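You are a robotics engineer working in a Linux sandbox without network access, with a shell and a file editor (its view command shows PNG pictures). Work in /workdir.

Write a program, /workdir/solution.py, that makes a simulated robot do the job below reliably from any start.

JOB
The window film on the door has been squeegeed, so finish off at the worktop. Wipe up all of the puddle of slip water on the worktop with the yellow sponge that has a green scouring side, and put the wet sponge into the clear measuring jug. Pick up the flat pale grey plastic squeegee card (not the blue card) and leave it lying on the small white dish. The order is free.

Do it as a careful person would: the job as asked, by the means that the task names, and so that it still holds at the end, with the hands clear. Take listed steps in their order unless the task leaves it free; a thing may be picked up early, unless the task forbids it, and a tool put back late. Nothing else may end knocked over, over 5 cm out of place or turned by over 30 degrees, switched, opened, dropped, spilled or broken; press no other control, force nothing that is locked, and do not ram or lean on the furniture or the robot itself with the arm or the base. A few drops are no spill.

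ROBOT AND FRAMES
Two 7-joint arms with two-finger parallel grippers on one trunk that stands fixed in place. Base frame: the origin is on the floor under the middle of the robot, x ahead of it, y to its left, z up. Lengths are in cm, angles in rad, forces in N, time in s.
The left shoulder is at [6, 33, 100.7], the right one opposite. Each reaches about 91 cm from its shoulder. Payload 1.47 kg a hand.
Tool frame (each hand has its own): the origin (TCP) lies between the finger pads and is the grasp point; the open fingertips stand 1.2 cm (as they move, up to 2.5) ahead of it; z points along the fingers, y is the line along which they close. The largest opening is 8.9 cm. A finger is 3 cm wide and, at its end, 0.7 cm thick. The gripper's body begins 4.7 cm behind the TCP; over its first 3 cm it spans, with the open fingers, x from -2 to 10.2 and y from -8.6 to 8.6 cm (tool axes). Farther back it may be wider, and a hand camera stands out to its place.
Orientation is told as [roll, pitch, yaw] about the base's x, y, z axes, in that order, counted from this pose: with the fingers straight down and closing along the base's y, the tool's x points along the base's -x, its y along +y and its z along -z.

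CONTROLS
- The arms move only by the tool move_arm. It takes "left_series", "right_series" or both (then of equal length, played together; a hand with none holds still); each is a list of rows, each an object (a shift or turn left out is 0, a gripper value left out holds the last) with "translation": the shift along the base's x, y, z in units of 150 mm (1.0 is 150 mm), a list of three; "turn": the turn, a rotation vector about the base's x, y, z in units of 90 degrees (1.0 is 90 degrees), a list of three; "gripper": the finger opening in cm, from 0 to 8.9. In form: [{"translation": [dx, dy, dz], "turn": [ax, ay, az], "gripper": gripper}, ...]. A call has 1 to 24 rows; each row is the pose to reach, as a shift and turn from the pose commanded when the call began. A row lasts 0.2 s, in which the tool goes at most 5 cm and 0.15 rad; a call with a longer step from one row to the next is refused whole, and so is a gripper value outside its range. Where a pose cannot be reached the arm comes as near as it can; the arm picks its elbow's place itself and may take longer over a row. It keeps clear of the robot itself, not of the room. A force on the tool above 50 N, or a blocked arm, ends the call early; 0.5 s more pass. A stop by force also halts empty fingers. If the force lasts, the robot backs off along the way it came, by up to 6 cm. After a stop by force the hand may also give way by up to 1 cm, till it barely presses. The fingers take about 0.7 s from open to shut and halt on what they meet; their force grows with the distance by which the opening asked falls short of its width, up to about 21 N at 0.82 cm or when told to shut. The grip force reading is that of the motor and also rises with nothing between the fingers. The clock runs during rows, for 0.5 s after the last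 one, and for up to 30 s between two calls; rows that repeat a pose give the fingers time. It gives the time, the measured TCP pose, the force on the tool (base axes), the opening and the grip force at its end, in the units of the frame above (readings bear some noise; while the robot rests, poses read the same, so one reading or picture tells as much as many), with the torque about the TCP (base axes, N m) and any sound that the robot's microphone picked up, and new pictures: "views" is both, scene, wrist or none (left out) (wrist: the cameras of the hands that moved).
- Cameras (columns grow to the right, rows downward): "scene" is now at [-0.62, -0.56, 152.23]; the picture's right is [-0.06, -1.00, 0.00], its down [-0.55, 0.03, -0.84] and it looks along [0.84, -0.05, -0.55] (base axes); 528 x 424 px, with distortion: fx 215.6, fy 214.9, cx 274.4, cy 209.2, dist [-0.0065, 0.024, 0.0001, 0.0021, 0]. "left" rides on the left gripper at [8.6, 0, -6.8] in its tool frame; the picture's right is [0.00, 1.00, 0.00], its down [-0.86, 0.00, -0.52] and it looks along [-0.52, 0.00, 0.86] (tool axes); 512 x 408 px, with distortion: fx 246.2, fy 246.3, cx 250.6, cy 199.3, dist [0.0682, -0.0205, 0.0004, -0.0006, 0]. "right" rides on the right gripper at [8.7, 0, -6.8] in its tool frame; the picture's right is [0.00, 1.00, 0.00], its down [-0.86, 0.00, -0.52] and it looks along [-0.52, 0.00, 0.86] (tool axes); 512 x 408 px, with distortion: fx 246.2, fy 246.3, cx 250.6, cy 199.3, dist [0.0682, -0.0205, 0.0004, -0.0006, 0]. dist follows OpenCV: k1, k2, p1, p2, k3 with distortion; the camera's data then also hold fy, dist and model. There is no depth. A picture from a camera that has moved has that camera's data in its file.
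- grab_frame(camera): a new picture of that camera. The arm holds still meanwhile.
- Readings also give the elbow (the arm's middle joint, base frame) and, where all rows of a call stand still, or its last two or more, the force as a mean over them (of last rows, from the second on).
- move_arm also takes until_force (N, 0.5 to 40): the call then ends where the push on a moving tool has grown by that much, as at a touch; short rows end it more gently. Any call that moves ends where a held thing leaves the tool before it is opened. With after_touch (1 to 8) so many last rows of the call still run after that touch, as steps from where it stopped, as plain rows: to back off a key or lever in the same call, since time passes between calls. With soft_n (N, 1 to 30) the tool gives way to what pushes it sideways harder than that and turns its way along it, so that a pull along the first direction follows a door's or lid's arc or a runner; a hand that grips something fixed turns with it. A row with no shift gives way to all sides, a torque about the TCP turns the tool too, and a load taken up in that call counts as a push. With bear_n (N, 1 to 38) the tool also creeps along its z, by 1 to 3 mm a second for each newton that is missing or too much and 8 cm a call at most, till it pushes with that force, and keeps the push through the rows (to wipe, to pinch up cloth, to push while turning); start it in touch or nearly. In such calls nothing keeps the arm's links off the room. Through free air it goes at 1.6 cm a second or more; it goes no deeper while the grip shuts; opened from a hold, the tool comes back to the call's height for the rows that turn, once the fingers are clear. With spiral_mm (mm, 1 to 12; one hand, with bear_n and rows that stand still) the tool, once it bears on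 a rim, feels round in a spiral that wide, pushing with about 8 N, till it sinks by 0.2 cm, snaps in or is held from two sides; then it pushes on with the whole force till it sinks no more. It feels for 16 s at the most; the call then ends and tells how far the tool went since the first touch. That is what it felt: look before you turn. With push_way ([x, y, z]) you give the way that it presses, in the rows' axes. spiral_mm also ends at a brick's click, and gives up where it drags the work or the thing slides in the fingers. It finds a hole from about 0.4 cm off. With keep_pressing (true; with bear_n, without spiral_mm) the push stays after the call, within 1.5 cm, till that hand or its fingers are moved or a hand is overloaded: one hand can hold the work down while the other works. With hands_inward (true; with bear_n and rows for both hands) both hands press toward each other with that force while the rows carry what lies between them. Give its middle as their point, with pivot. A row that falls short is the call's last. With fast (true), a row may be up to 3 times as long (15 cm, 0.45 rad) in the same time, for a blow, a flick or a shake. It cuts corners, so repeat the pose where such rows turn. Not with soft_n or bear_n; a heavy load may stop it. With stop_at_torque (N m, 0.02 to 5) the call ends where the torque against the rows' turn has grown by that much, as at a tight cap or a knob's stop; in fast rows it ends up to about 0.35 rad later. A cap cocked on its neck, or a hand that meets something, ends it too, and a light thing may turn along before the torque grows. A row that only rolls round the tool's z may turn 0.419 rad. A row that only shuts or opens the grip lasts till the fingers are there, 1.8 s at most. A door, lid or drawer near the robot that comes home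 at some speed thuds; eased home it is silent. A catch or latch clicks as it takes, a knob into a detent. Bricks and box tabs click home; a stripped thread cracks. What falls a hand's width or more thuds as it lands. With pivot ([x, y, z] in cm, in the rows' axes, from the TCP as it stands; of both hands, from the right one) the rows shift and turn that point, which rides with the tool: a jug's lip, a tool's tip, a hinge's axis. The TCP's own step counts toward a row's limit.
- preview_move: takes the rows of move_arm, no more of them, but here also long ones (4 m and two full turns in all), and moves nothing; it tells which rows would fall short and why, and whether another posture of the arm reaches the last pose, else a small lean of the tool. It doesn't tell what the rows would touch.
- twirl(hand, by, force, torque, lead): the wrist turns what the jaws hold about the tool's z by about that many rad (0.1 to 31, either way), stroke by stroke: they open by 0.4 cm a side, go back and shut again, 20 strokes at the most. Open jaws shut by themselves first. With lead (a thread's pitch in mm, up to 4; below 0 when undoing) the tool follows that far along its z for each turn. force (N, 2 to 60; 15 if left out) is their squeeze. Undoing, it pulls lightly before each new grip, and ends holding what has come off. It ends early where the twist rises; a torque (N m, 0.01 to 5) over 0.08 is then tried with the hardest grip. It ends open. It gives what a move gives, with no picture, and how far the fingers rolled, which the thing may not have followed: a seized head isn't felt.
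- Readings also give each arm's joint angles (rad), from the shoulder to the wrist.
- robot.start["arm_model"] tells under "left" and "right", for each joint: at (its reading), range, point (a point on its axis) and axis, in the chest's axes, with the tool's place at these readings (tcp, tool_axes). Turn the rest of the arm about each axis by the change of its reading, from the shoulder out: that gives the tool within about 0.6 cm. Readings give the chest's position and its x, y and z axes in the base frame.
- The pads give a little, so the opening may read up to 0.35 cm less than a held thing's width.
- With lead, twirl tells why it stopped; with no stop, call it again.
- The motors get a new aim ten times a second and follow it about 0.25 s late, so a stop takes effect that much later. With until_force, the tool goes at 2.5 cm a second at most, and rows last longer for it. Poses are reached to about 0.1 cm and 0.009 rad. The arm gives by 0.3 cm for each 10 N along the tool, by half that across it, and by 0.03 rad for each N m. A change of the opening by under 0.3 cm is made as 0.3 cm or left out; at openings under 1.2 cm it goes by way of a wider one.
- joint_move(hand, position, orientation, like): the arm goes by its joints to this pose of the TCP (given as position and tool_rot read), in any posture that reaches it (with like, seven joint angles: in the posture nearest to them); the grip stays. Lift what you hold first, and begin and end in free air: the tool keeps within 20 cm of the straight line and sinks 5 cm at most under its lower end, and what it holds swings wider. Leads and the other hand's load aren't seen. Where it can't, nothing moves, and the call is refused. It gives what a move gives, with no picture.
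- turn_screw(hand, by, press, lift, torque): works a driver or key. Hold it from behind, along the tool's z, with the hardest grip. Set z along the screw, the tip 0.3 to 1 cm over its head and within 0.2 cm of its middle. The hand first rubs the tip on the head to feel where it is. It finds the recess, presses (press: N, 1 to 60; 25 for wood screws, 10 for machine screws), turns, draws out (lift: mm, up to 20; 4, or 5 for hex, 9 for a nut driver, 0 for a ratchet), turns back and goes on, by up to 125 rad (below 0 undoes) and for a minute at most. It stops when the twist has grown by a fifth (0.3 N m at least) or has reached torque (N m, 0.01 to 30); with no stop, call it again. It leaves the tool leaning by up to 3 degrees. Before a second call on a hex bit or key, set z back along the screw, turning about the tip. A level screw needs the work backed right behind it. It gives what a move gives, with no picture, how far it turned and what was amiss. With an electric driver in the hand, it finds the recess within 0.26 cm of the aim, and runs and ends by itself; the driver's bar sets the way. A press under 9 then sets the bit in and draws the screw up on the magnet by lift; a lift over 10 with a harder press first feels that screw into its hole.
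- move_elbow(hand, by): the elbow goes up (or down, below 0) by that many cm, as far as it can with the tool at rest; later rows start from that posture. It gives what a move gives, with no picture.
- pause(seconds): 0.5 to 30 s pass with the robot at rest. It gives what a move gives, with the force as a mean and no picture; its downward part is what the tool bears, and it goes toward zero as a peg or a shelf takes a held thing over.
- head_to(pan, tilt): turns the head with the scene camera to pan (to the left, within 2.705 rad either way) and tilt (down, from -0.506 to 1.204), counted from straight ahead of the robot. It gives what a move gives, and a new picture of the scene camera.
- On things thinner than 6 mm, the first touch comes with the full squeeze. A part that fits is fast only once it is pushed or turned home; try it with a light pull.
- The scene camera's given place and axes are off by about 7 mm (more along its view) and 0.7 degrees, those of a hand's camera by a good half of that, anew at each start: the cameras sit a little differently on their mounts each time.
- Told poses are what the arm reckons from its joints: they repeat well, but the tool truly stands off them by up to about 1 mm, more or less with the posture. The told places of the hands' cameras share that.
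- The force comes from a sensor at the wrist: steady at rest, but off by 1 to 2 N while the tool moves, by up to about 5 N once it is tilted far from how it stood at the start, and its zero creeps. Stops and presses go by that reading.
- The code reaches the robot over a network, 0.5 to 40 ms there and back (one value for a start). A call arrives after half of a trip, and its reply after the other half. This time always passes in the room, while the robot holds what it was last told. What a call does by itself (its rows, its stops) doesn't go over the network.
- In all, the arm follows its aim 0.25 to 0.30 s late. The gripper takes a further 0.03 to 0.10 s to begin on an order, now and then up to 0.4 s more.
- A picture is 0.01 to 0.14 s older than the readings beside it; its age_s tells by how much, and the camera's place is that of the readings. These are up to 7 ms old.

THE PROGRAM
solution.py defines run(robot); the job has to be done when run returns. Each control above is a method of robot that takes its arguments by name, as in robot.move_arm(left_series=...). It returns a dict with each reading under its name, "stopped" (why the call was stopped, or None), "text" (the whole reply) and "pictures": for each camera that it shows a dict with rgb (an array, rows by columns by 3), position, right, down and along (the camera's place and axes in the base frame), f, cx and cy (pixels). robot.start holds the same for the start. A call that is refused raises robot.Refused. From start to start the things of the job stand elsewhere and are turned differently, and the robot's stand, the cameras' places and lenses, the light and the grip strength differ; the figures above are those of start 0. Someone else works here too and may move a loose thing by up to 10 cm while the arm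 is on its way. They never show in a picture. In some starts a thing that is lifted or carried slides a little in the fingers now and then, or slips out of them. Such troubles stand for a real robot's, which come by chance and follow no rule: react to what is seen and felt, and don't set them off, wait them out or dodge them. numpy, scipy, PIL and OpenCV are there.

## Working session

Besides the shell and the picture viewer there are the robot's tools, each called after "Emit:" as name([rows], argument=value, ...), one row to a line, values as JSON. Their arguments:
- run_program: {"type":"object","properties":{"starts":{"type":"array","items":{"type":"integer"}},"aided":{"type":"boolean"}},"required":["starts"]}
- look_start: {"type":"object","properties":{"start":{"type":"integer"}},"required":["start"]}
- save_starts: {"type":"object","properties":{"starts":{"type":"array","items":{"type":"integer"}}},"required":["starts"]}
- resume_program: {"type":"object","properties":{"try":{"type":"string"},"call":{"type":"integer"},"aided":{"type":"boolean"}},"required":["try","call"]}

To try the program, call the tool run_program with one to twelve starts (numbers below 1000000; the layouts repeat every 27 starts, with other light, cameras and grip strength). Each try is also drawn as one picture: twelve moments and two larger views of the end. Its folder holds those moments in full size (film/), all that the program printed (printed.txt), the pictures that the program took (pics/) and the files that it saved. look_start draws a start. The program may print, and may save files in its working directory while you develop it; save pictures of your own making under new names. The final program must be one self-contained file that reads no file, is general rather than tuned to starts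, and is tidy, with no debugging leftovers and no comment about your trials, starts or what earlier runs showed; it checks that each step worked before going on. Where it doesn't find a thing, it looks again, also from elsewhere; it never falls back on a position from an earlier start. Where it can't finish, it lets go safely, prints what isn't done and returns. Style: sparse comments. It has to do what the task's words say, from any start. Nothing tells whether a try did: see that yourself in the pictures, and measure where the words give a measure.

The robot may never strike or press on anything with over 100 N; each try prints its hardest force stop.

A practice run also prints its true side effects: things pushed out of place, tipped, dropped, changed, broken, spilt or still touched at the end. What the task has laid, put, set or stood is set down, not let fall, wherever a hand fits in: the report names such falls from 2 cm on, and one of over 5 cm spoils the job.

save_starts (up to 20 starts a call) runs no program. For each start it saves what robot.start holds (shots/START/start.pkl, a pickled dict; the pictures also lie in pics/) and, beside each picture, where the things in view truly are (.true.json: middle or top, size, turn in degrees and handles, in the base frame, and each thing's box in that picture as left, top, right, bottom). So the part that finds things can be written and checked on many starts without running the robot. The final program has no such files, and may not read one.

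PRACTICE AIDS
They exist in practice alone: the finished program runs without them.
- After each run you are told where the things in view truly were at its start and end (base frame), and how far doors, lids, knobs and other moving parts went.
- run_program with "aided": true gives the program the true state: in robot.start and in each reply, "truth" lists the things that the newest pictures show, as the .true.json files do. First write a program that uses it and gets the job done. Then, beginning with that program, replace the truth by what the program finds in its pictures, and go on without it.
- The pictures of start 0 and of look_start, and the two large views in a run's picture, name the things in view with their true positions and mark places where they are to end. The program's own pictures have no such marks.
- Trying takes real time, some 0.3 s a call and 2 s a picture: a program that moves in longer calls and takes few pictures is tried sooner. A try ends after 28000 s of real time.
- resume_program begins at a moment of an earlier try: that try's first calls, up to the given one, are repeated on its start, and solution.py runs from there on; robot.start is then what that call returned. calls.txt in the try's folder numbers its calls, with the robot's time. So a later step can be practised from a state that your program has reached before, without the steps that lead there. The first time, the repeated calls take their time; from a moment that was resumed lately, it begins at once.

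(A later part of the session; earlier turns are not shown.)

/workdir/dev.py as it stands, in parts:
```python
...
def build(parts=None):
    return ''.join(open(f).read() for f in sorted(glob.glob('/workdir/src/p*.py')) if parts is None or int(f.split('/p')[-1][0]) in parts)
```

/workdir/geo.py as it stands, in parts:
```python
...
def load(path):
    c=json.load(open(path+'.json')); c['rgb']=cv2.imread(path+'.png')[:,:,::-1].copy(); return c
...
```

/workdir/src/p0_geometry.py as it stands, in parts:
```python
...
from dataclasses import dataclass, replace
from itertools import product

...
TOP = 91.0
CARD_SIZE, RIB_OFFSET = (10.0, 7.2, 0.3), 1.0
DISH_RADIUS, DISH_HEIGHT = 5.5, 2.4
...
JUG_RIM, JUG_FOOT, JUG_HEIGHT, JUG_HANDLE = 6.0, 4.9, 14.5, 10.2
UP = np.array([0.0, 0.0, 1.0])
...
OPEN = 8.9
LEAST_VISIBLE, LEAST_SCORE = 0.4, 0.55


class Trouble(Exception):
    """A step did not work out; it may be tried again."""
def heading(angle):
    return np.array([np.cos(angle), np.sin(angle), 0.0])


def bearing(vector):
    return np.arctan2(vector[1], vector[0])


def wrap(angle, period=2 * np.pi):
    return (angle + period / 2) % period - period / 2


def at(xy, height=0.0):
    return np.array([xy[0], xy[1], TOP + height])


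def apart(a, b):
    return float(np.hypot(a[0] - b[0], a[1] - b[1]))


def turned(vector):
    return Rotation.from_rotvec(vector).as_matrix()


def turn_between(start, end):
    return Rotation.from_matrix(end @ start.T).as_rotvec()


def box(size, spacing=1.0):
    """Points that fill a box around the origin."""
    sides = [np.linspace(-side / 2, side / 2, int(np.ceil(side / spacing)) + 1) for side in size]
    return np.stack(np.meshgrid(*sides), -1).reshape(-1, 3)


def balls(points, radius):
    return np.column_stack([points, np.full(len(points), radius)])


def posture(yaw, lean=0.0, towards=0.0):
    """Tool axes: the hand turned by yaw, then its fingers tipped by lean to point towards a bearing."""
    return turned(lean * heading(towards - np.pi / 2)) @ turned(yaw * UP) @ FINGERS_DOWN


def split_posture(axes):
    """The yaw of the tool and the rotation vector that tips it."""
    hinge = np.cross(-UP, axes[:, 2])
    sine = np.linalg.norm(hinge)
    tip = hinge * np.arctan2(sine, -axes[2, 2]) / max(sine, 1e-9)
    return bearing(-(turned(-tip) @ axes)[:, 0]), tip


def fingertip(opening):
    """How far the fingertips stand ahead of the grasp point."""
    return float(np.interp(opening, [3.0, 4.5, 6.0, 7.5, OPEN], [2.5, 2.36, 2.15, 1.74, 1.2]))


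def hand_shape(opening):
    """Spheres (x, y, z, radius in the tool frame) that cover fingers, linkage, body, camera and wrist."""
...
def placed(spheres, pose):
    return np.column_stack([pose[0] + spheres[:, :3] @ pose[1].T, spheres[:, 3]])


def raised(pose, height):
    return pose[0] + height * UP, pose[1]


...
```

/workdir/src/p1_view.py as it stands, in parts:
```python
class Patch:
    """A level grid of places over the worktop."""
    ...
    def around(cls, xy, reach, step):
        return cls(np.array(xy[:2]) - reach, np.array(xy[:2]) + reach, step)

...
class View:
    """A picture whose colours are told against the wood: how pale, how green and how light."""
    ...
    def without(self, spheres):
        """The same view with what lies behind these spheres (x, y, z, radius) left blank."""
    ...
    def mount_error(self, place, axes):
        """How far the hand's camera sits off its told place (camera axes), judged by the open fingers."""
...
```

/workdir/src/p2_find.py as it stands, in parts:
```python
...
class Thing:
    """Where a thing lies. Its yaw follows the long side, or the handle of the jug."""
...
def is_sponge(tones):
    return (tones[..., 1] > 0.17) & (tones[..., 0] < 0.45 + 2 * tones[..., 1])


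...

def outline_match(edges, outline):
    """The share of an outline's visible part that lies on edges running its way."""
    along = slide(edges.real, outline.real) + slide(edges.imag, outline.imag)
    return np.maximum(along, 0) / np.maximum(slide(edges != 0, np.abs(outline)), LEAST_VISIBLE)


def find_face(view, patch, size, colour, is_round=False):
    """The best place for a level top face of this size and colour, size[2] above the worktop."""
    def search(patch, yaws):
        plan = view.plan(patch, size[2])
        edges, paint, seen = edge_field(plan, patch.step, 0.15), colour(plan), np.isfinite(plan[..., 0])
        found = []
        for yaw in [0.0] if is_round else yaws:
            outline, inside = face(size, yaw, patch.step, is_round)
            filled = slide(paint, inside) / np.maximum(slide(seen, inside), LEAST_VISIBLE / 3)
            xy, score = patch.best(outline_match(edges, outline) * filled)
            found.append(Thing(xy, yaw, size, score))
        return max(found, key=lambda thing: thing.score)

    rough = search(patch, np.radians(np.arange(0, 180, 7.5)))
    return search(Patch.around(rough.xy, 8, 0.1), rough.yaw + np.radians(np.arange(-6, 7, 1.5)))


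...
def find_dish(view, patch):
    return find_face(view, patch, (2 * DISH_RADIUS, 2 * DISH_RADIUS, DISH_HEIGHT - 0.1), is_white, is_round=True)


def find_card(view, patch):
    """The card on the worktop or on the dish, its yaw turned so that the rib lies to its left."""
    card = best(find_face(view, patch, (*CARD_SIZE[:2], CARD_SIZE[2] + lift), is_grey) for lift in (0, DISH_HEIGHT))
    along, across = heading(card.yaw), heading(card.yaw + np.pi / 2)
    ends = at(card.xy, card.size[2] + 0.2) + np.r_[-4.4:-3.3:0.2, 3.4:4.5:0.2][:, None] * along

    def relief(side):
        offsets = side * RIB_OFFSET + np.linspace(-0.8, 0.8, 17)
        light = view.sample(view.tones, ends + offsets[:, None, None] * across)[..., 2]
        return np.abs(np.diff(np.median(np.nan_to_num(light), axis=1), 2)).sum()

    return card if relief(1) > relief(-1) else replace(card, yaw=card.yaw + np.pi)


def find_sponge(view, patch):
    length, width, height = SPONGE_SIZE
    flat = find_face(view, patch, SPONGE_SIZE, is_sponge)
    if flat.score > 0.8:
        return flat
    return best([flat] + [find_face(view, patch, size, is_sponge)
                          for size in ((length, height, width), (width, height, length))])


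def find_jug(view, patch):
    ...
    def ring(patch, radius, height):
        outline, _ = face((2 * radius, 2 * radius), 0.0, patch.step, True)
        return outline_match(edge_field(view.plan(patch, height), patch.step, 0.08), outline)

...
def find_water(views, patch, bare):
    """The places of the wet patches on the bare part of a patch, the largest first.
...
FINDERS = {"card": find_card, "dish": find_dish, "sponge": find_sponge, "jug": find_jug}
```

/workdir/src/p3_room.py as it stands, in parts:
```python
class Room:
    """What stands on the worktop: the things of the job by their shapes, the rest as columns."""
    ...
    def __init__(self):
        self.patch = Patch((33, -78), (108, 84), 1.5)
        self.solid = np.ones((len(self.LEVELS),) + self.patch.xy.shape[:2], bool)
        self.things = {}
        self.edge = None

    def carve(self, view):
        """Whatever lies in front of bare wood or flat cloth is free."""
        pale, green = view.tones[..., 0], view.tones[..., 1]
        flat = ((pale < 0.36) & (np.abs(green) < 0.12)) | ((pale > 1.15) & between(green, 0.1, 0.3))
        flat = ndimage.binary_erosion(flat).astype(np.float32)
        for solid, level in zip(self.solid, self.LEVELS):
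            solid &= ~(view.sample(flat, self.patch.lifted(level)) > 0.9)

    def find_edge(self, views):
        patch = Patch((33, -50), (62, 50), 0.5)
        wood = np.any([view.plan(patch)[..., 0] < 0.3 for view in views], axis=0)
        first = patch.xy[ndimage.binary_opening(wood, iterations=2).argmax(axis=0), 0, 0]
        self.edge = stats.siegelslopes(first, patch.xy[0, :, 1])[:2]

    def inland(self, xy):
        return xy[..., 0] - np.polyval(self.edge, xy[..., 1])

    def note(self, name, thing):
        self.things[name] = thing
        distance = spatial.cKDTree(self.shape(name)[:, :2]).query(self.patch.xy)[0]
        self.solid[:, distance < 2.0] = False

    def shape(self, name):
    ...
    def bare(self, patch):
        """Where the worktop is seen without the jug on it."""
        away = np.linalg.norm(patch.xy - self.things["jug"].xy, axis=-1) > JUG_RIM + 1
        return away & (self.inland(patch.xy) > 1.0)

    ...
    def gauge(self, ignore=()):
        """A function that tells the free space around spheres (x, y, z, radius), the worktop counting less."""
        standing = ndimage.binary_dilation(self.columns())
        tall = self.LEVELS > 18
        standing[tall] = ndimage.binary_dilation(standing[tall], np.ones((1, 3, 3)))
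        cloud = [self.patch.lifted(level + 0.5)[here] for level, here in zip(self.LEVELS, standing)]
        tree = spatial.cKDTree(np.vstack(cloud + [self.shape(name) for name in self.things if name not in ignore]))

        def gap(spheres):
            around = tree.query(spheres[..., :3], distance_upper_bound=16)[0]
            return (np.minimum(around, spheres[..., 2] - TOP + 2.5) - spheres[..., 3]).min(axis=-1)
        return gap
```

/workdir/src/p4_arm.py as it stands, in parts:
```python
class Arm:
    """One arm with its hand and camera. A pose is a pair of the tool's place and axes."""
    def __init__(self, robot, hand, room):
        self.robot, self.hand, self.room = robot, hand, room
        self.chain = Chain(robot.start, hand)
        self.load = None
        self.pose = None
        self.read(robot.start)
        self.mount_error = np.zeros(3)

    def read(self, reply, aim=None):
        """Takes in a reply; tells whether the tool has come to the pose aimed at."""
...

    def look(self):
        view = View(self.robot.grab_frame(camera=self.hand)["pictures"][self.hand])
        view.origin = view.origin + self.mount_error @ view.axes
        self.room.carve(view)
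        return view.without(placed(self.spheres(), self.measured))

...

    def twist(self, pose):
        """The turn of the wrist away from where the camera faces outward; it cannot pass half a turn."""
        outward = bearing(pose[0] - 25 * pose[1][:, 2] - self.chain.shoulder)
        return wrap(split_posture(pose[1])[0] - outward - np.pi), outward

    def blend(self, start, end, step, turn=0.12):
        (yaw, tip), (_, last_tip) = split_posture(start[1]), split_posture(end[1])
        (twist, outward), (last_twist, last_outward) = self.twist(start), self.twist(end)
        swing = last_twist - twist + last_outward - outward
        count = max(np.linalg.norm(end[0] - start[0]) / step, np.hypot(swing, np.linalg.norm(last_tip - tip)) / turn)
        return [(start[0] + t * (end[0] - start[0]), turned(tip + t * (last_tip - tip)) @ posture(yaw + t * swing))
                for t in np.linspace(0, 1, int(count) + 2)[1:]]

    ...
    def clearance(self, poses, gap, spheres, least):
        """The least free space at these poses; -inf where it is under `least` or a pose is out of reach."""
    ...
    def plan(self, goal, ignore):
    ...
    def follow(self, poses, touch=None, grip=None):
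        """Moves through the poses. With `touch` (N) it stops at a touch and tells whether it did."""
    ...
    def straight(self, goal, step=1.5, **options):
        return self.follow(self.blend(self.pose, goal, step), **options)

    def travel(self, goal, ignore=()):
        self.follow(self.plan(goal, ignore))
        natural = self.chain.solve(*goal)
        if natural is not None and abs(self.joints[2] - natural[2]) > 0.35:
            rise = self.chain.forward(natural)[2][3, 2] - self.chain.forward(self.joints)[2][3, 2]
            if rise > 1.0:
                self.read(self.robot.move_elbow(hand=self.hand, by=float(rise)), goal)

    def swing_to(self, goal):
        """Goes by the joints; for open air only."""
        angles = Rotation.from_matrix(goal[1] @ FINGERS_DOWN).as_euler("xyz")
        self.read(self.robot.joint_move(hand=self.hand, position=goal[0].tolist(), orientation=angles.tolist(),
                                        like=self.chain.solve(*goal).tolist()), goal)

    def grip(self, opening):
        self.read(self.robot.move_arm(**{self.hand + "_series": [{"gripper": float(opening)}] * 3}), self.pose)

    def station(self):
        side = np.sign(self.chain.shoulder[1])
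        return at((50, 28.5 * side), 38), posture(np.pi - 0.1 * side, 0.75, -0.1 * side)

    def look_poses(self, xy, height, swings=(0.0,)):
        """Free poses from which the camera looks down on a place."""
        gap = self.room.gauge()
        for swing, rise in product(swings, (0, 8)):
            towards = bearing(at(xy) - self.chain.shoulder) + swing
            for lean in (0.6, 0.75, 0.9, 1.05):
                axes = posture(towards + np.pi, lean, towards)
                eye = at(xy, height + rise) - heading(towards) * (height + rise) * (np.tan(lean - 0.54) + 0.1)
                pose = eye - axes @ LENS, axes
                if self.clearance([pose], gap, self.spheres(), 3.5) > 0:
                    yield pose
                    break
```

```bash
cd /workdir && python3 - <<'E'
s=open('src/p2_find.py').read()
s=s.replace("def outline_match(edges, outline):","def outline_match(edges, outline, visible):")
s=s.replace('"""The share of an outline\'s visible part that lies on edges running its way."""','"""The share of an outline that lies on edges running its way; only `visible` of it has to be in sight."""')
s=s.replace("np.abs(outline)), LEAST_VISIBLE)","np.abs(outline)), visible)")
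s=s.replace("def find_face(view, patch, size, colour, is_round=False):","def find_face(view, patch, visible, size, colour, is_round=False):")
s=s.replace("LEAST_VISIBLE / 3","visible ** 2").replace("outline_match(edges, outline) * filled","outline_match(edges, outline, visible) * filled")
for n in ('dish','card','sponge','jug'): s=s.replace(f"def find_{n}(view, patch):",f"def find_{n}(view, patch, visible):")
s=s.replace("find_face(view, patch, (2","find_face(view, patch, visible, (2").replace("find_face(view, patch, (*","find_face(view, patch, visible, (*").replace("find_face(view, patch, SPONGE","find_face(view, patch, visible, SPONGE").replace("find_face(view, patch, size, is_sponge","find_face(view, patch, visible, size, is_sponge")
s=s.replace("patch.step, 0.08), outline)","patch.step, 0.08), outline, visible)")
open('src/p2_find.py','w').write(s)
s=open('src/p0_geometry.py').read()
s=s.replace("LEAST_VISIBLE, LEAST_SCORE = 0.4, 0.55\n","WIPING_LEAN = 0.91\n")
open('src/p0_geometry.py','w').write(s)
s=open('src/p4_arm.py').read()
a=s.index('    def look(self'); b=s.index('    def twist(')
s=s[:a]+'''    def view(self, picture):
        view = View(picture)
        if self.mount_error is None:
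            self.mount_error = view.mount_error(*self.measured)
        view.origin = view.origin + self.mount_error @ view.axes
        self.room.carve(view)
        return view

    def look(self):
        view = self.view(self.robot.grab_frame(camera=self.hand)["pictures"][self.hand])
        return view.without(placed(self.spheres(), self.measured))

'''+s[b:]
s=s.replace("self.mount_error = np.zeros(3)","self.mount_error = None")
s=s.replace('''        gap = self.room.gauge()
        for swing, rise''','''        gap = self.room.gauge(self.holding())
        ahead = 0.1 if self.load is None else 0.45
        for swing, rise''')
s=s.replace('''(np.tan(lean - 0.54) + 0.1)''','''np.tan(lean - 0.54 + ahead)''')
s=s.replace("gap = self.room.gauge(self.holding())","gap = self.room.gauge()")
open('src/p4_arm.py','w').write(s)
E
cat > src/p5_job.py <<'E'


class Job:
    BENCH = Patch((42, -72), (98, 66), 0.3)
    REACH = Patch((42, -36), (96, 64), 0.25)

    def __init__(self, robot):
        self.robot = robot
        self.room = Room()
        self.things = self.room.things
        self.left, self.right = Arm(robot, "left", self.room), Arm(robot, "right", self.room)
        self.views = []
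        self.water = []
        self.wiped = []
        self.sponge_in_hand = None

    # Finding things

    def survey(self):
        latest = []
        for arm in (self.left, self.right):
            arm.swing_to(arm.station())
            latest.append(arm.look())
            self.views += [latest[-1], arm.view(self.robot.start["pictures"][arm.hand])]
        self.room.find_edge(latest)
        for name, view in zip(("sponge", "jug", "card", "dish"), np.repeat(latest, 2)):
            self.sight(name, view)

    def sight(self, name, view, near=False, visible=0.85):
        """Tells whether the view shows the thing, and notes where."""
        patch = self.BENCH if name in ("card", "dish") else self.REACH
        thing = FINDERS[name](view, Patch.around(self.things[name].xy, 20, 0.25) if near else patch, visible)
        if thing.score > 0.55:
            self.room.note(name, thing)
        return thing.score > 0.55

    def locate(self, name, arm):
        """Looks at the thing from above: first where it was last seen, then all along the worktop."""
        side = np.sign(arm.chain.shoulder[1])
        spots = [self.things[name].xy] if name in self.things else []
        spots += [(x, side * y) for x, y in ((66, 25), (62, 0), (66, 48), (82, 25), (66, -15))]
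        for number, xy in enumerate(spots):
            for pose in islice(arm.look_poses(xy, 38, (0.0, 0.6, -0.6)), 0, 1 if number else 5, 2):
                arm.travel(pose)
                view = arm.look()
                if self.sight(name, view):
                    return view
        raise Trouble(f"the {name} is not to be seen")

    def approach(self, name, arm, choose, hover, visible=0.7):
        """Hovers over the pose that `choose` gives for a thing, until a last look shows that it has not moved."""
        for _ in range(5):
            before = self.things[name]
            pose = choose()
            if pose is None:
                return None
            arm.travel(raised(pose, hover))
            if not self.sight(name, arm.look(), near=True, visible=visible):
                self.locate(name, arm)
                continue
            if apart(before.xy, self.things[name].xy) < 1.2:
                final = choose()
                if final is not None and np.linalg.norm(turn_between(pose[1], final[1])) < 0.15 and apart(pose[0], final[0]) < 2.5:
                    arm.straight((np.r_[final[0][:2], arm.pose[0][2]], final[1]))
                    return final
        raise Trouble(f"could not line up with the {name}")

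    def pick_up(self, name, arm):
        """Moves a thing from the room's map into the hand, as spheres in the tool frame."""
        thing = self.things[name]
        inner = box(np.maximum(np.array(thing.size) - 1.0, 0)) + thing.size[2] / 2 * UP if name == "sponge" else box((9, 6.2, 0)) + thing.size[2] * UP
        points = at(thing.xy) + inner @ turned(thing.yaw * UP).T
        arm.load = balls((points - arm.pose[0]) @ arm.pose[1], 0.5)
        self.room.carried.add(name)

    # The card

    def card_grasp(self):
        arm, card = self.right, self.things["card"]
        gap = self.room.gauge(["card"])
        rib = at(card.xy, card.size[2]) + RIB_OFFSET * heading(card.yaw + np.pi / 2)
        towards = bearing(rib - arm.chain.shoulder)
        for lean in (0.0, 0.1, 0.2, 0.3):
            choices = [posture(yaw, lean, towards) for yaw in (card.yaw, card.yaw + np.pi)]
            poses = [(rib - fingertip(3.4) * axes[:, 2], axes) for axes in choices]
            for pose in sorted(poses, key=lambda pose: abs(arm.twist(pose)[0])):
                if arm.clearance([pose, raised(pose, 4.5)], gap, hand_shape(3.4), 0.5) > 0:
                    return pose
        raise Trouble("the card cannot be reached")

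    def take_card(self):
        arm = self.right
        grasp = self.approach("card", arm, self.card_grasp, 4.5)
        arm.straight(raised(grasp, 3.0), step=0.4, grip=3.4)
        arm.straight(raised(grasp, 1.2), step=0.5, touch=4)
        if not arm.straight(raised(grasp, -0.8), step=0.1, touch=2):
            raise Trouble("the fingers did not touch the card")
        arm.grip(0)
        if not 0.4 < arm.opening < 1.5:
            raise Trouble("the fingers missed the card's rib")
        self.pick_up("card", arm)
        arm.straight(raised(arm.pose, 3.0), step=0.6)

    def dish_pose(self):
        """The pose in which the held card lies on the dish."""
        arm, dish = self.right, self.things["dish"]
        gap = self.room.gauge(["dish"])
        middle = arm.load[:, :3].mean(axis=0)
        yaw, tip = split_posture(self.card_axes)
        towards = bearing(at(dish.xy) - arm.chain.shoulder)
        for lean, turn in product((0.0, 0.1, 0.2, 0.3, 0.4), (0.0, 0.6, -0.6, 1.4, -1.4)):
            axes = turned(lean * heading(towards - np.pi / 2)) @ turned(turn * UP) @ self.card_axes
            pose = at(dish.xy, DISH_HEIGHT + CARD_SIZE[2]) - axes @ middle, axes
            if abs(arm.twist(pose)[0]) < 2.4 and arm.clearance([pose, raised(pose, 2.5 + 5 * lean)], gap, arm.spheres(), 0.5) > 0:
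                self.dish_lean = lean
                return pose
        raise Trouble("the dish cannot be reached")

    def lay_card(self):
        arm = self.right
        pose = self.approach("dish", arm, self.dish_pose, 2.5, visible=0.25)
        if not arm.straight(raised(pose, -1.5), step=0.12, touch=2):
            raise Trouble("the dish was not felt under the card")
        arm.grip(2.5)
        self.put_down("card", arm)
        arm.straight(raised(arm.pose, 4.0), step=1.0)
        arm.grip(OPEN)

    def put_down(self, name, arm):
        middle = placed(arm.load, arm.pose)[:, :3].mean(axis=0)
        self.things[name] = replace(self.things[name], xy=middle[:2])
        arm.load = None
        self.room.carried.discard(name)

    def card_is_on_dish(self):
        view = self.locate("card", self.right)
        if not self.sight("dish", view, near="dish" in self.things):
            card = self.things["card"]
            rest = view.without(balls(at(card.xy, card.size[2]) + box((9, 6.2, 0)) @ turned(card.yaw * UP).T, 0.7))
            if "dish" not in self.things or not self.sight("dish", rest, near=True, visible=0.3):
                self.locate("dish", self.right)
        card = self.things["card"]
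        return card.size[2] > 1 and apart(card.xy, self.things["dish"].xy) < 2.0

    def card_step(self):
        arm = self.right
        if arm.load is None:
            if self.card_is_on_dish():
                return True
            self.take_card()
            self.card_axes = arm.pose[1]
        self.lay_card()
        return False

    # The sponge

    def wiping_grasps(self, sponge):
        """Grasps by one end with the hand lying back, so that the sponge can go into the jug end first."""
        length, _, height = sponge.size
        for yaw in sorted((sponge.yaw, sponge.yaw + np.pi), key=lambda yaw: abs(wrap(yaw - bearing(at(sponge.xy) - self.left.chain.shoulder)))):
            yield at(sponge.xy, 1.7 + height / 2) - (length / 2 - 1.5) * heading(yaw), posture(yaw + np.pi, WIPING_LEAN, yaw)

    def wiping_grasp(self, sponge=None, least=1.5, gap=None):
        gap = gap or self.room.gauge(["sponge"])
        for pose in self.wiping_grasps(sponge or self.things["sponge"]):
            if self.left.clearance([pose, raised(pose, 6)], gap, hand_shape(OPEN), least) > 0:
                return pose
        return None

    def fetching_grasp(self):
        """Any grasp across the sponge's middle, as upright as reach and room allow."""
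        arm, sponge = self.left, self.things["sponge"]
        gap = self.room.gauge(["sponge"])
        closed, wide = hand_shape(sponge.size[1] - 1.2), hand_shape(OPEN)
        ways = product((0.0, np.pi), (0, 0.3, -0.3, 0.6, -0.6, 0.85, -0.85), (0, 0.15, -0.15, 0.3, -0.3), (0, 0.3, -0.3))
        poses = []
        for flip, pitch, roll, skew in ways:
            yaw = sponge.yaw + flip + skew
            axes = turned(roll * heading(yaw)) @ posture(yaw + np.pi, pitch, yaw)
            lowest = min((spheres[:, :3] @ axes[2] - spheres[:, 3]).min() for spheres in (closed, wide))
            pose = at(sponge.xy - 1.5 * axes[:2, 2], max(0.5 - lowest, sponge.size[2] - 1.5)), axes
            poses.append((abs(pitch) + 3 * abs(roll) + 3 * abs(skew) + 0.2 * abs(arm.twist(pose)[0]), pose))
        poses.sort(key=lambda entry: entry[0])
        for least, (_, pose) in product((2.0, 0.7), poses):
            if abs(arm.twist(pose)[0]) < 2.6 and arm.clearance([pose, raised(pose, 4.5)], gap, wide, least) > 0:
                return pose
        raise Trouble("the sponge cannot be reached")

    def close_on_sponge(self, grasp):
        arm, width = self.left, self.things["sponge"].size[1]
        if arm.straight(grasp, step=0.6, touch=4):
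            raise Trouble("the fingers met something on their way down")
        arm.grip(0.77 * width)
        if arm.squeeze < 1.5:
            raise Trouble("the fingers missed the sponge")
        self.pick_up("sponge", arm)
        self.sponge_axes = arm.pose[1]
        arm.straight(raised(arm.pose, 2.0), step=0.7)

    def staging_pose(self):
        """The pose that sets the held sponge down on a free spot where it can be taken for wiping."""
        arm, sponge = self.left, self.things["sponge"]
        gap = self.room.gauge()
        middle = arm.load[:, :3].mean(axis=0)
        lying = split_posture(self.sponge_axes)[0]
        spots = Patch((50, -14), (72, 46), 3.0).xy.reshape(-1, 2)
        spots = [xy for xy in spots if self.room.inland(xy) > 7.5
                 and all(np.linalg.norm(wet - xy, axis=1).min() > 6 for wet in self.water)]
        for least in (3.0, 1.8):
            for xy in sorted(spots, key=lambda xy: apart(xy, sponge.xy)):
                for swing in (0.0, 0.4, -0.4):
                    yaw = bearing(at(xy) - arm.chain.shoulder) + swing
                    if self.wiping_grasp(Thing(xy, yaw, sponge.size), least, gap) is None:
                        continue
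                    turn = wrap(yaw - bearing(self.sponge_axes[:, 1]) - np.pi / 2, np.pi)
                    for turn in (turn, turn - np.sign(turn) * np.pi):
                        axes = turned(turn * UP) @ self.sponge_axes
                        pose = at(xy, sponge.size[2] / 2) - axes @ middle, axes
                        if abs(arm.twist(pose)[0]) < 2.6 and arm.clearance([raised(pose, 1), raised(pose, 6)], gap, arm.spheres(OPEN), least) > 0:
                            return pose
        raise Trouble("no free spot for the sponge")

    def take_sponge(self):
        arm = self.left
        for _ in range(3):
            self.locate("sponge", arm)
            grasp = self.approach("sponge", arm, self.wiping_grasp, 5.0)
            if grasp is not None:
                return self.close_on_sponge(grasp)
            self.close_on_sponge(self.approach("sponge", arm, self.fetching_grasp, 4.5))
            pose = self.staging_pose()
            arm.travel(raised(pose, 2.0))
            arm.straight(raised(pose, -0.2), step=0.2, touch=2.5)
            arm.grip(OPEN)
            self.put_down("sponge", arm)
            arm.straight(raised(arm.pose, 5.0))
        raise Trouble("the sponge could not be brought into place")

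    # The puddle

    def water_in(self, views, patch):
        shapes = np.vstack([self.room.shape(name) for name in self.things if name not in self.room.carried])
        return find_water([view.without(balls(shapes, 0.8)) for view in views], patch, self.room.bare(patch))

    def find_puddle(self):
        self.water = [wet for wet in self.water_in(self.views, self.REACH)[:1] if len(wet) * self.REACH.step ** 2 > 15]
        if not self.water:
            raise Trouble("the puddle is not to be seen")

    def strokes(self, wet):
        """Poses that take the sponge to and fro over a wet patch, from the side with the most room."""
        arm, (length, width, height) = self.left, self.things["sponge"].size
        gap = self.room.gauge()
        middle, spheres = arm.load[:, :3].mean(axis=0), arm.spheres()
        centre = at(wet.mean(axis=0), height / 2)
        choices = []
        for swing in (0.0, 0.3, -0.3, 0.6, -0.6, 0.9, -0.9, 1.2, -1.2):
            yaw = bearing(centre - arm.chain.shoulder) + swing
            frame = turned(yaw * UP)
            local = (wet - centre[:2]) @ frame[:2, :2]
            near, far = min(local[:, 0].min() + length / 4, -1.5), max(local[:, 0].max() - length / 4, 1.5)
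            right, left = min(local[:, 1].min() + 0.5, -2.5), max(local[:, 1].max() - 0.5, 2.5)
            corners = [(near, left), (near, right), (0, right), (0, left), (far, left), (far, right), (0, right), (0, left)]
            axes = posture(yaw + np.pi, WIPING_LEAN, yaw)
            poses = [(centre + frame @ [*corner, 0] - axes @ middle, axes) for corner in corners]
            free = arm.clearance([raised(pose, 0.5) for pose in poses], gap, spheres, 0.0)
            choices.append((min(free, 2.5) - 0.2 * abs(swing), poses))
            if free > 2.5:
                break
        free, poses = max(choices, key=lambda choice: choice[0])
        if free == -np.inf:
            raise Trouble("no room to wipe")
        return poses

    def wipe(self, wet):
        arm = self.left
        poses = self.strokes(wet)
        arm.travel(raised(poses[0], 2.0))
        arm.straight(raised(poses[0], -0.35), step=0.15, touch=4)
        sink = min(arm.pose[0][2] - poses[0][0][2], 0.3)
        corners = [raised(pose, sink) for pose in poses * 3]
        arm.follow([pose for a, b in zip([arm.pose] + corners, corners) for pose in arm.blend(a, b, 1.0)])
        arm.straight(raised(arm.pose, 2.5), step=0.7)

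    def step_aside(self, xy):
        """Takes the sponge out of the way so that both cameras see a place."""
        arm = self.left
        gap = self.room.gauge()
        middle = arm.load[:, :3].mean(axis=0)
        for distance, swing in product((16, 13, 20), (-0.6, -1.0, -0.2, -1.5, 0.3, 0.8, -2.0, 1.4)):
            spot = at(xy, 4.5) - distance * heading(bearing(at(xy) - arm.chain.shoulder) + swing)
            for yaw in (bearing(at(xy) - spot), bearing(spot - arm.chain.shoulder)):
                axes = posture(yaw + np.pi, WIPING_LEAN, yaw)
                pose = spot - axes @ middle, axes
                if self.room.inland(spot) > 5 and arm.clearance([pose], gap, arm.spheres(), 3.0) > 0:
                    return arm.travel(pose)
        raise Trouble("no room to step aside")

    def water_left(self, xy):
        self.step_aside(xy)
        views = [self.left.look()]
        hand = placed(self.left.spheres(), self.left.pose)
        self.right.travel(next(self.right.look_poses(xy + [0, -14], 36), self.right.station()))
        views.append(self.right.look().without(hand))
        self.right.travel(self.right.station())
        return [wet for wet in self.water_in(views, Patch.around(xy, 16, 0.2)) if apart(wet.mean(axis=0), xy) < 11]

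    def puddle_step(self):
        if not self.water:
            self.find_puddle()
        if self.left.load is None:
            self.locate("jug", self.left)
            self.take_sponge()
        if not self.wiped:
            self.wiped = [self.water[0].mean(axis=0)]
        for wet in self.water:
            self.wipe(wet)
        self.water = self.water_left(self.wiped[0])
        return not self.water

    # The jug

    def jug_pose(self):
        """The lowest pose at which the hand can let the sponge go, end first, inside the jug."""
        arm, jug = self.left, self.things["jug"]
        gap = self.room.gauge()
        middle = arm.load[:, :3].mean(axis=0)
        spheres = arm.spheres(self.things["sponge"].size[1] + 0.4)
        for least, lean, swing in product((0.35, 0.0), (0.5, 0.6, 0.7, 0.8), (-0.55, 0.55, -1.0, 1.0, -1.5, 1.5)):
            yaw = bearing(at(jug.xy) - arm.chain.shoulder) + swing
            axes = posture(yaw, lean, yaw)
            hover = at(jug.xy, JUG_HEIGHT + 7.0) - axes @ middle, axes
            depths = np.arange(0, 16, 0.25)
            free = np.minimum.accumulate(gap(np.array([placed(spheres, raised(hover, -depth)) for depth in depths])))
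            depth = depths[free > least].max(initial=0)
            if depth > 8 and arm.clearance([hover, raised(hover, -depth)], gap, spheres, least) > 0:
                self.depth = depth
                return hover
        raise Trouble("the jug cannot be reached")

    def drop_in_jug(self):
        arm = self.left
        hover = self.approach("jug", arm, self.jug_pose, 0.0, visible=0.45)
        if arm.straight(raised(hover, -self.depth), step=0.5, touch=2.5):
            if hover[0][2] - arm.pose[0][2] < 7:
                raise Trouble("the sponge caught on the jug")
            arm.straight(raised(arm.pose, 0.7))
        arm.grip(self.things["sponge"].size[1] + 0.4)
        self.put_down("sponge", arm)
        self.room.carried.add("sponge")
        arm.straight(hover)
        arm.grip(OPEN)

    def sponge_is_in_jug(self):
        view = self.locate("jug", self.left)
        jug = self.things["jug"]
        patch = Patch.around(jug.xy, JUG_FOOT, 0.2)
        inside = np.linalg.norm(patch.xy - jug.xy, axis=-1) < JUG_FOOT
        return is_sponge(view.plan(patch, 5.0))[inside].mean() > 0.15

    def jug_step(self):
        if self.left.load is None:
            if self.sponge_is_in_jug():
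                return True
            self.take_sponge()
        self.drop_in_jug()
        return False

    # The whole job

    def recover(self, arm):
        """Backs away upward after a mishap; an empty hand opens."""
        if arm.load is None:
            self.room.carried.clear()
            if arm.pose[0][2] < TOP + 5:
                arm.grip(min(arm.opening + 1.5, OPEN))
        if arm.pose[0][2] < TOP + 20:
            arm.straight(raised(arm.pose, 4.0 if arm.load is None else 2.0))
        if arm.load is None:
            arm.grip(OPEN)

    def persist(self, step, arm):
        for _ in range(9):
            try:
                if step():
                    return True
            except (Trouble, self.robot.Refused) as trouble:
                print("trouble:", trouble)
                try:
                    self.recover(arm)
                except (Trouble, self.robot.Refused):
                    pass
        return False

    def finish(self):
        self.survey()
        self.find_puddle()
        undone = []
        if not self.persist(self.card_step, self.right):
            undone.append("the card is not on the dish")
        self.right.travel(self.right.station())
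        if not self.persist(self.puddle_step, self.left):
            undone.append("the puddle is not all wiped up")
        if not self.persist(self.jug_step, self.left):
            undone.append("the sponge is not in the jug")
        self.left.travel(self.left.station())
        print("Not done: " + "; ".join(undone) if undone else "Done.")


def run(robot):
    Job(robot).finish()
E
python3 - <<'E'
s=open('/workdir/src/p0_geometry.py').read()
s=s.replace("from itertools import product","from itertools import islice, product")
open('/workdir/src/p0_geometry.py','w').write(s)
s=open('/workdir/src/p3_room.py').read()
s=s.replace("        self.things = {}\n","        self.things = {}\n        self.carried = set()\n")
s=s.replace("if name not in ignore]))","\n                                                 if name not in {*ignore, *self.carried}]))")
s=s.replace("        self.things[name] = thing\n","        self.things[name] = thing\n        self.carried.discard(name)\n")
open('/workdir/src/p3_room.py','w').write(s)
E
cat > debug_tail.py <<'E'


# ---- development only ----
import functools, time as _time, traceback
_log = open("dbg.txt", "w")
_state = {"truth": {}, "clock": 0, "calls": 0}
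def _say(*a):
    print(f"[{_state['calls']:3d} {_state['clock']:6.1f}]", *a, file=_log, flush=True)
def _short(v):
    if isinstance(v, Thing): return f"Thing({np.round(v.xy,1)}, {np.degrees(v.yaw):.0f}, h{v.size[2]:.1f}, s{v.score:.2f})"
    if isinstance(v, tuple) and len(v) == 2 and getattr(v[1], "shape", None) == (3, 3):
        y, t = split_posture(v[1]); return f"{np.round(v[0],1)} yaw{np.degrees(y):.0f} lean{np.degrees(np.linalg.norm(t)):.0f}>{np.degrees(bearing(t))+90:.0f}"
    if isinstance(v, list) and v and isinstance(v[0], np.ndarray): return str([(len(w), np.round(w.mean(0), 1).tolist()) for w in v])
    if isinstance(v, list): return f"list{len(v)}"
    if isinstance(v, (str, bool, int, float, np.bool_)) or v is None: return str(v)
    return type(v).__name__
def _wrap(owner, name):
    f = owner[name] if isinstance(owner, dict) else getattr(owner, name)
    @functools.wraps(f)
    def g(*a, **k):
        t = _time.process_time()
        try:
            r = f(*a, **k)
        except Exception as e:
            _say(name, *[_short(x) for x in a[1:]], "RAISED", repr(e)[:200]); raise
        if not (name == "wiping_grasp" and len(a) > 1):
            _say(name, *[_short(x) for x in a[1:] if not isinstance(x, (View, Patch, Arm))], "->", _short(r), f"({_time.process_time()-t:.1f}s)")
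        return r
    if isinstance(owner, dict): owner[name] = g
    else: setattr(owner, name, g)
for _n in list(FINDERS): _wrap(FINDERS, _n)
for _n in "card_grasp dish_pose wiping_grasp fetching_grasp staging_pose water_in jug_pose card_is_on_dish sponge_is_in_jug take_card lay_card take_sponge wipe drop_in_jug recover".split():
    if hasattr(Job, _n): _wrap(Job, _n)
_wrap(Arm, "plan")
class _Robot:
    def __init__(self, robot): self._r = robot
    def __getattr__(self, name):
        f = getattr(self._r, name)
        if name in ("start", "Refused"): return f
        def g(**k):
            _state["calls"] += 1
            r = f(**k)
            _state["clock"] = r.get("clock", _state["clock"])
            h = k.get("hand") or ("left" if "left_series" in k else "right" if "right_series" in k else None)
            if h:
                extra = [l for l in r["text"].split("\n") if any(w in l for w in ("heard", "reach", "short"))]
                _say("   ", name, h, len(k.get(h + "_series", [])), r[h + "_position"], "F", r[h + "_contact_force"], "o", r[h + "_opening"], r[h + "_grasp_force"], "q", np.round(r[h + "_joint angles"], 1).tolist(), (r["stopped"] or "")[:75], *[e[:120] for e in extra])
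            else:
                _say("   ", name, k.get("camera"), *[f"{t['name']}{t['centre']}" for t in r.get("truth", []) if t["name"] in ("sponge", "measuring jug", "plastic card", "key dish")])
            return r
        return g
_run = run
def run(robot):
    try:
        _run(_Robot(robot))
    except Exception:
        _say(traceback.format_exc()); print("CRASH", traceback.format_exc()[-300:])
E
cat > mk.py <<'E'
import sys, dev
s=dev.build()
if 'final' not in sys.argv: s+=open('/workdir/debug_tail.py').read()
open('/workdir/solution.py','w').write(s); compile(s,'solution.py','exec'); print(len(dev.build().split('\n')),'lines')
E
python3 mk.py
```

```text
1032 lines
```

Emit:
run_program(starts=[57], aided=true)

```text
start 57: the program ran to its end; ended at 169 s after 74 calls; force stops 0; side effects: none; picture: runs/013_start57/film.png
truly, at the start (base frame, cm): sponge middle [65.0, 12.3, 92.6]; measuring jug middle [60.7, 42.7, 98.2], turned -147.0 degrees; plastic card middle [59.0, -13.9, 91.3], turned -76.0 degrees; key dish middle [60.5, -37.5, 92.2], turned 95.0 degrees
truly, at the end (base frame, cm): sponge middle [61.6, 43.8, 96.1]; measuring jug middle [60.6, 42.8, 98.2], turned -147.0 degrees; plastic card middle [61.0, -37.3, 93.7], turned -77.0 degrees; key dish middle [60.5, -37.5, 92.2], turned 95.0 degrees; sprayer trigger middle [87.8, 43.6, 111.5], turned to -0.0 degrees (shut 0.0, open 22.0)
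truly, parts that move: sprayer trigger turns from 0 (shut) to 22 (open) degrees: -0 at the start, -0 to -0 on the way, -0 at the end; tool drawer slides from 0 (shut) to 420 (open) mm: 0 at the start, 0 to 0 on the way, 0 at the end; tape drawer slides from 0 (shut) to 420 (open) mm: 0 at the start, 0 to 0 on the way, 0 at the end
Done.
```

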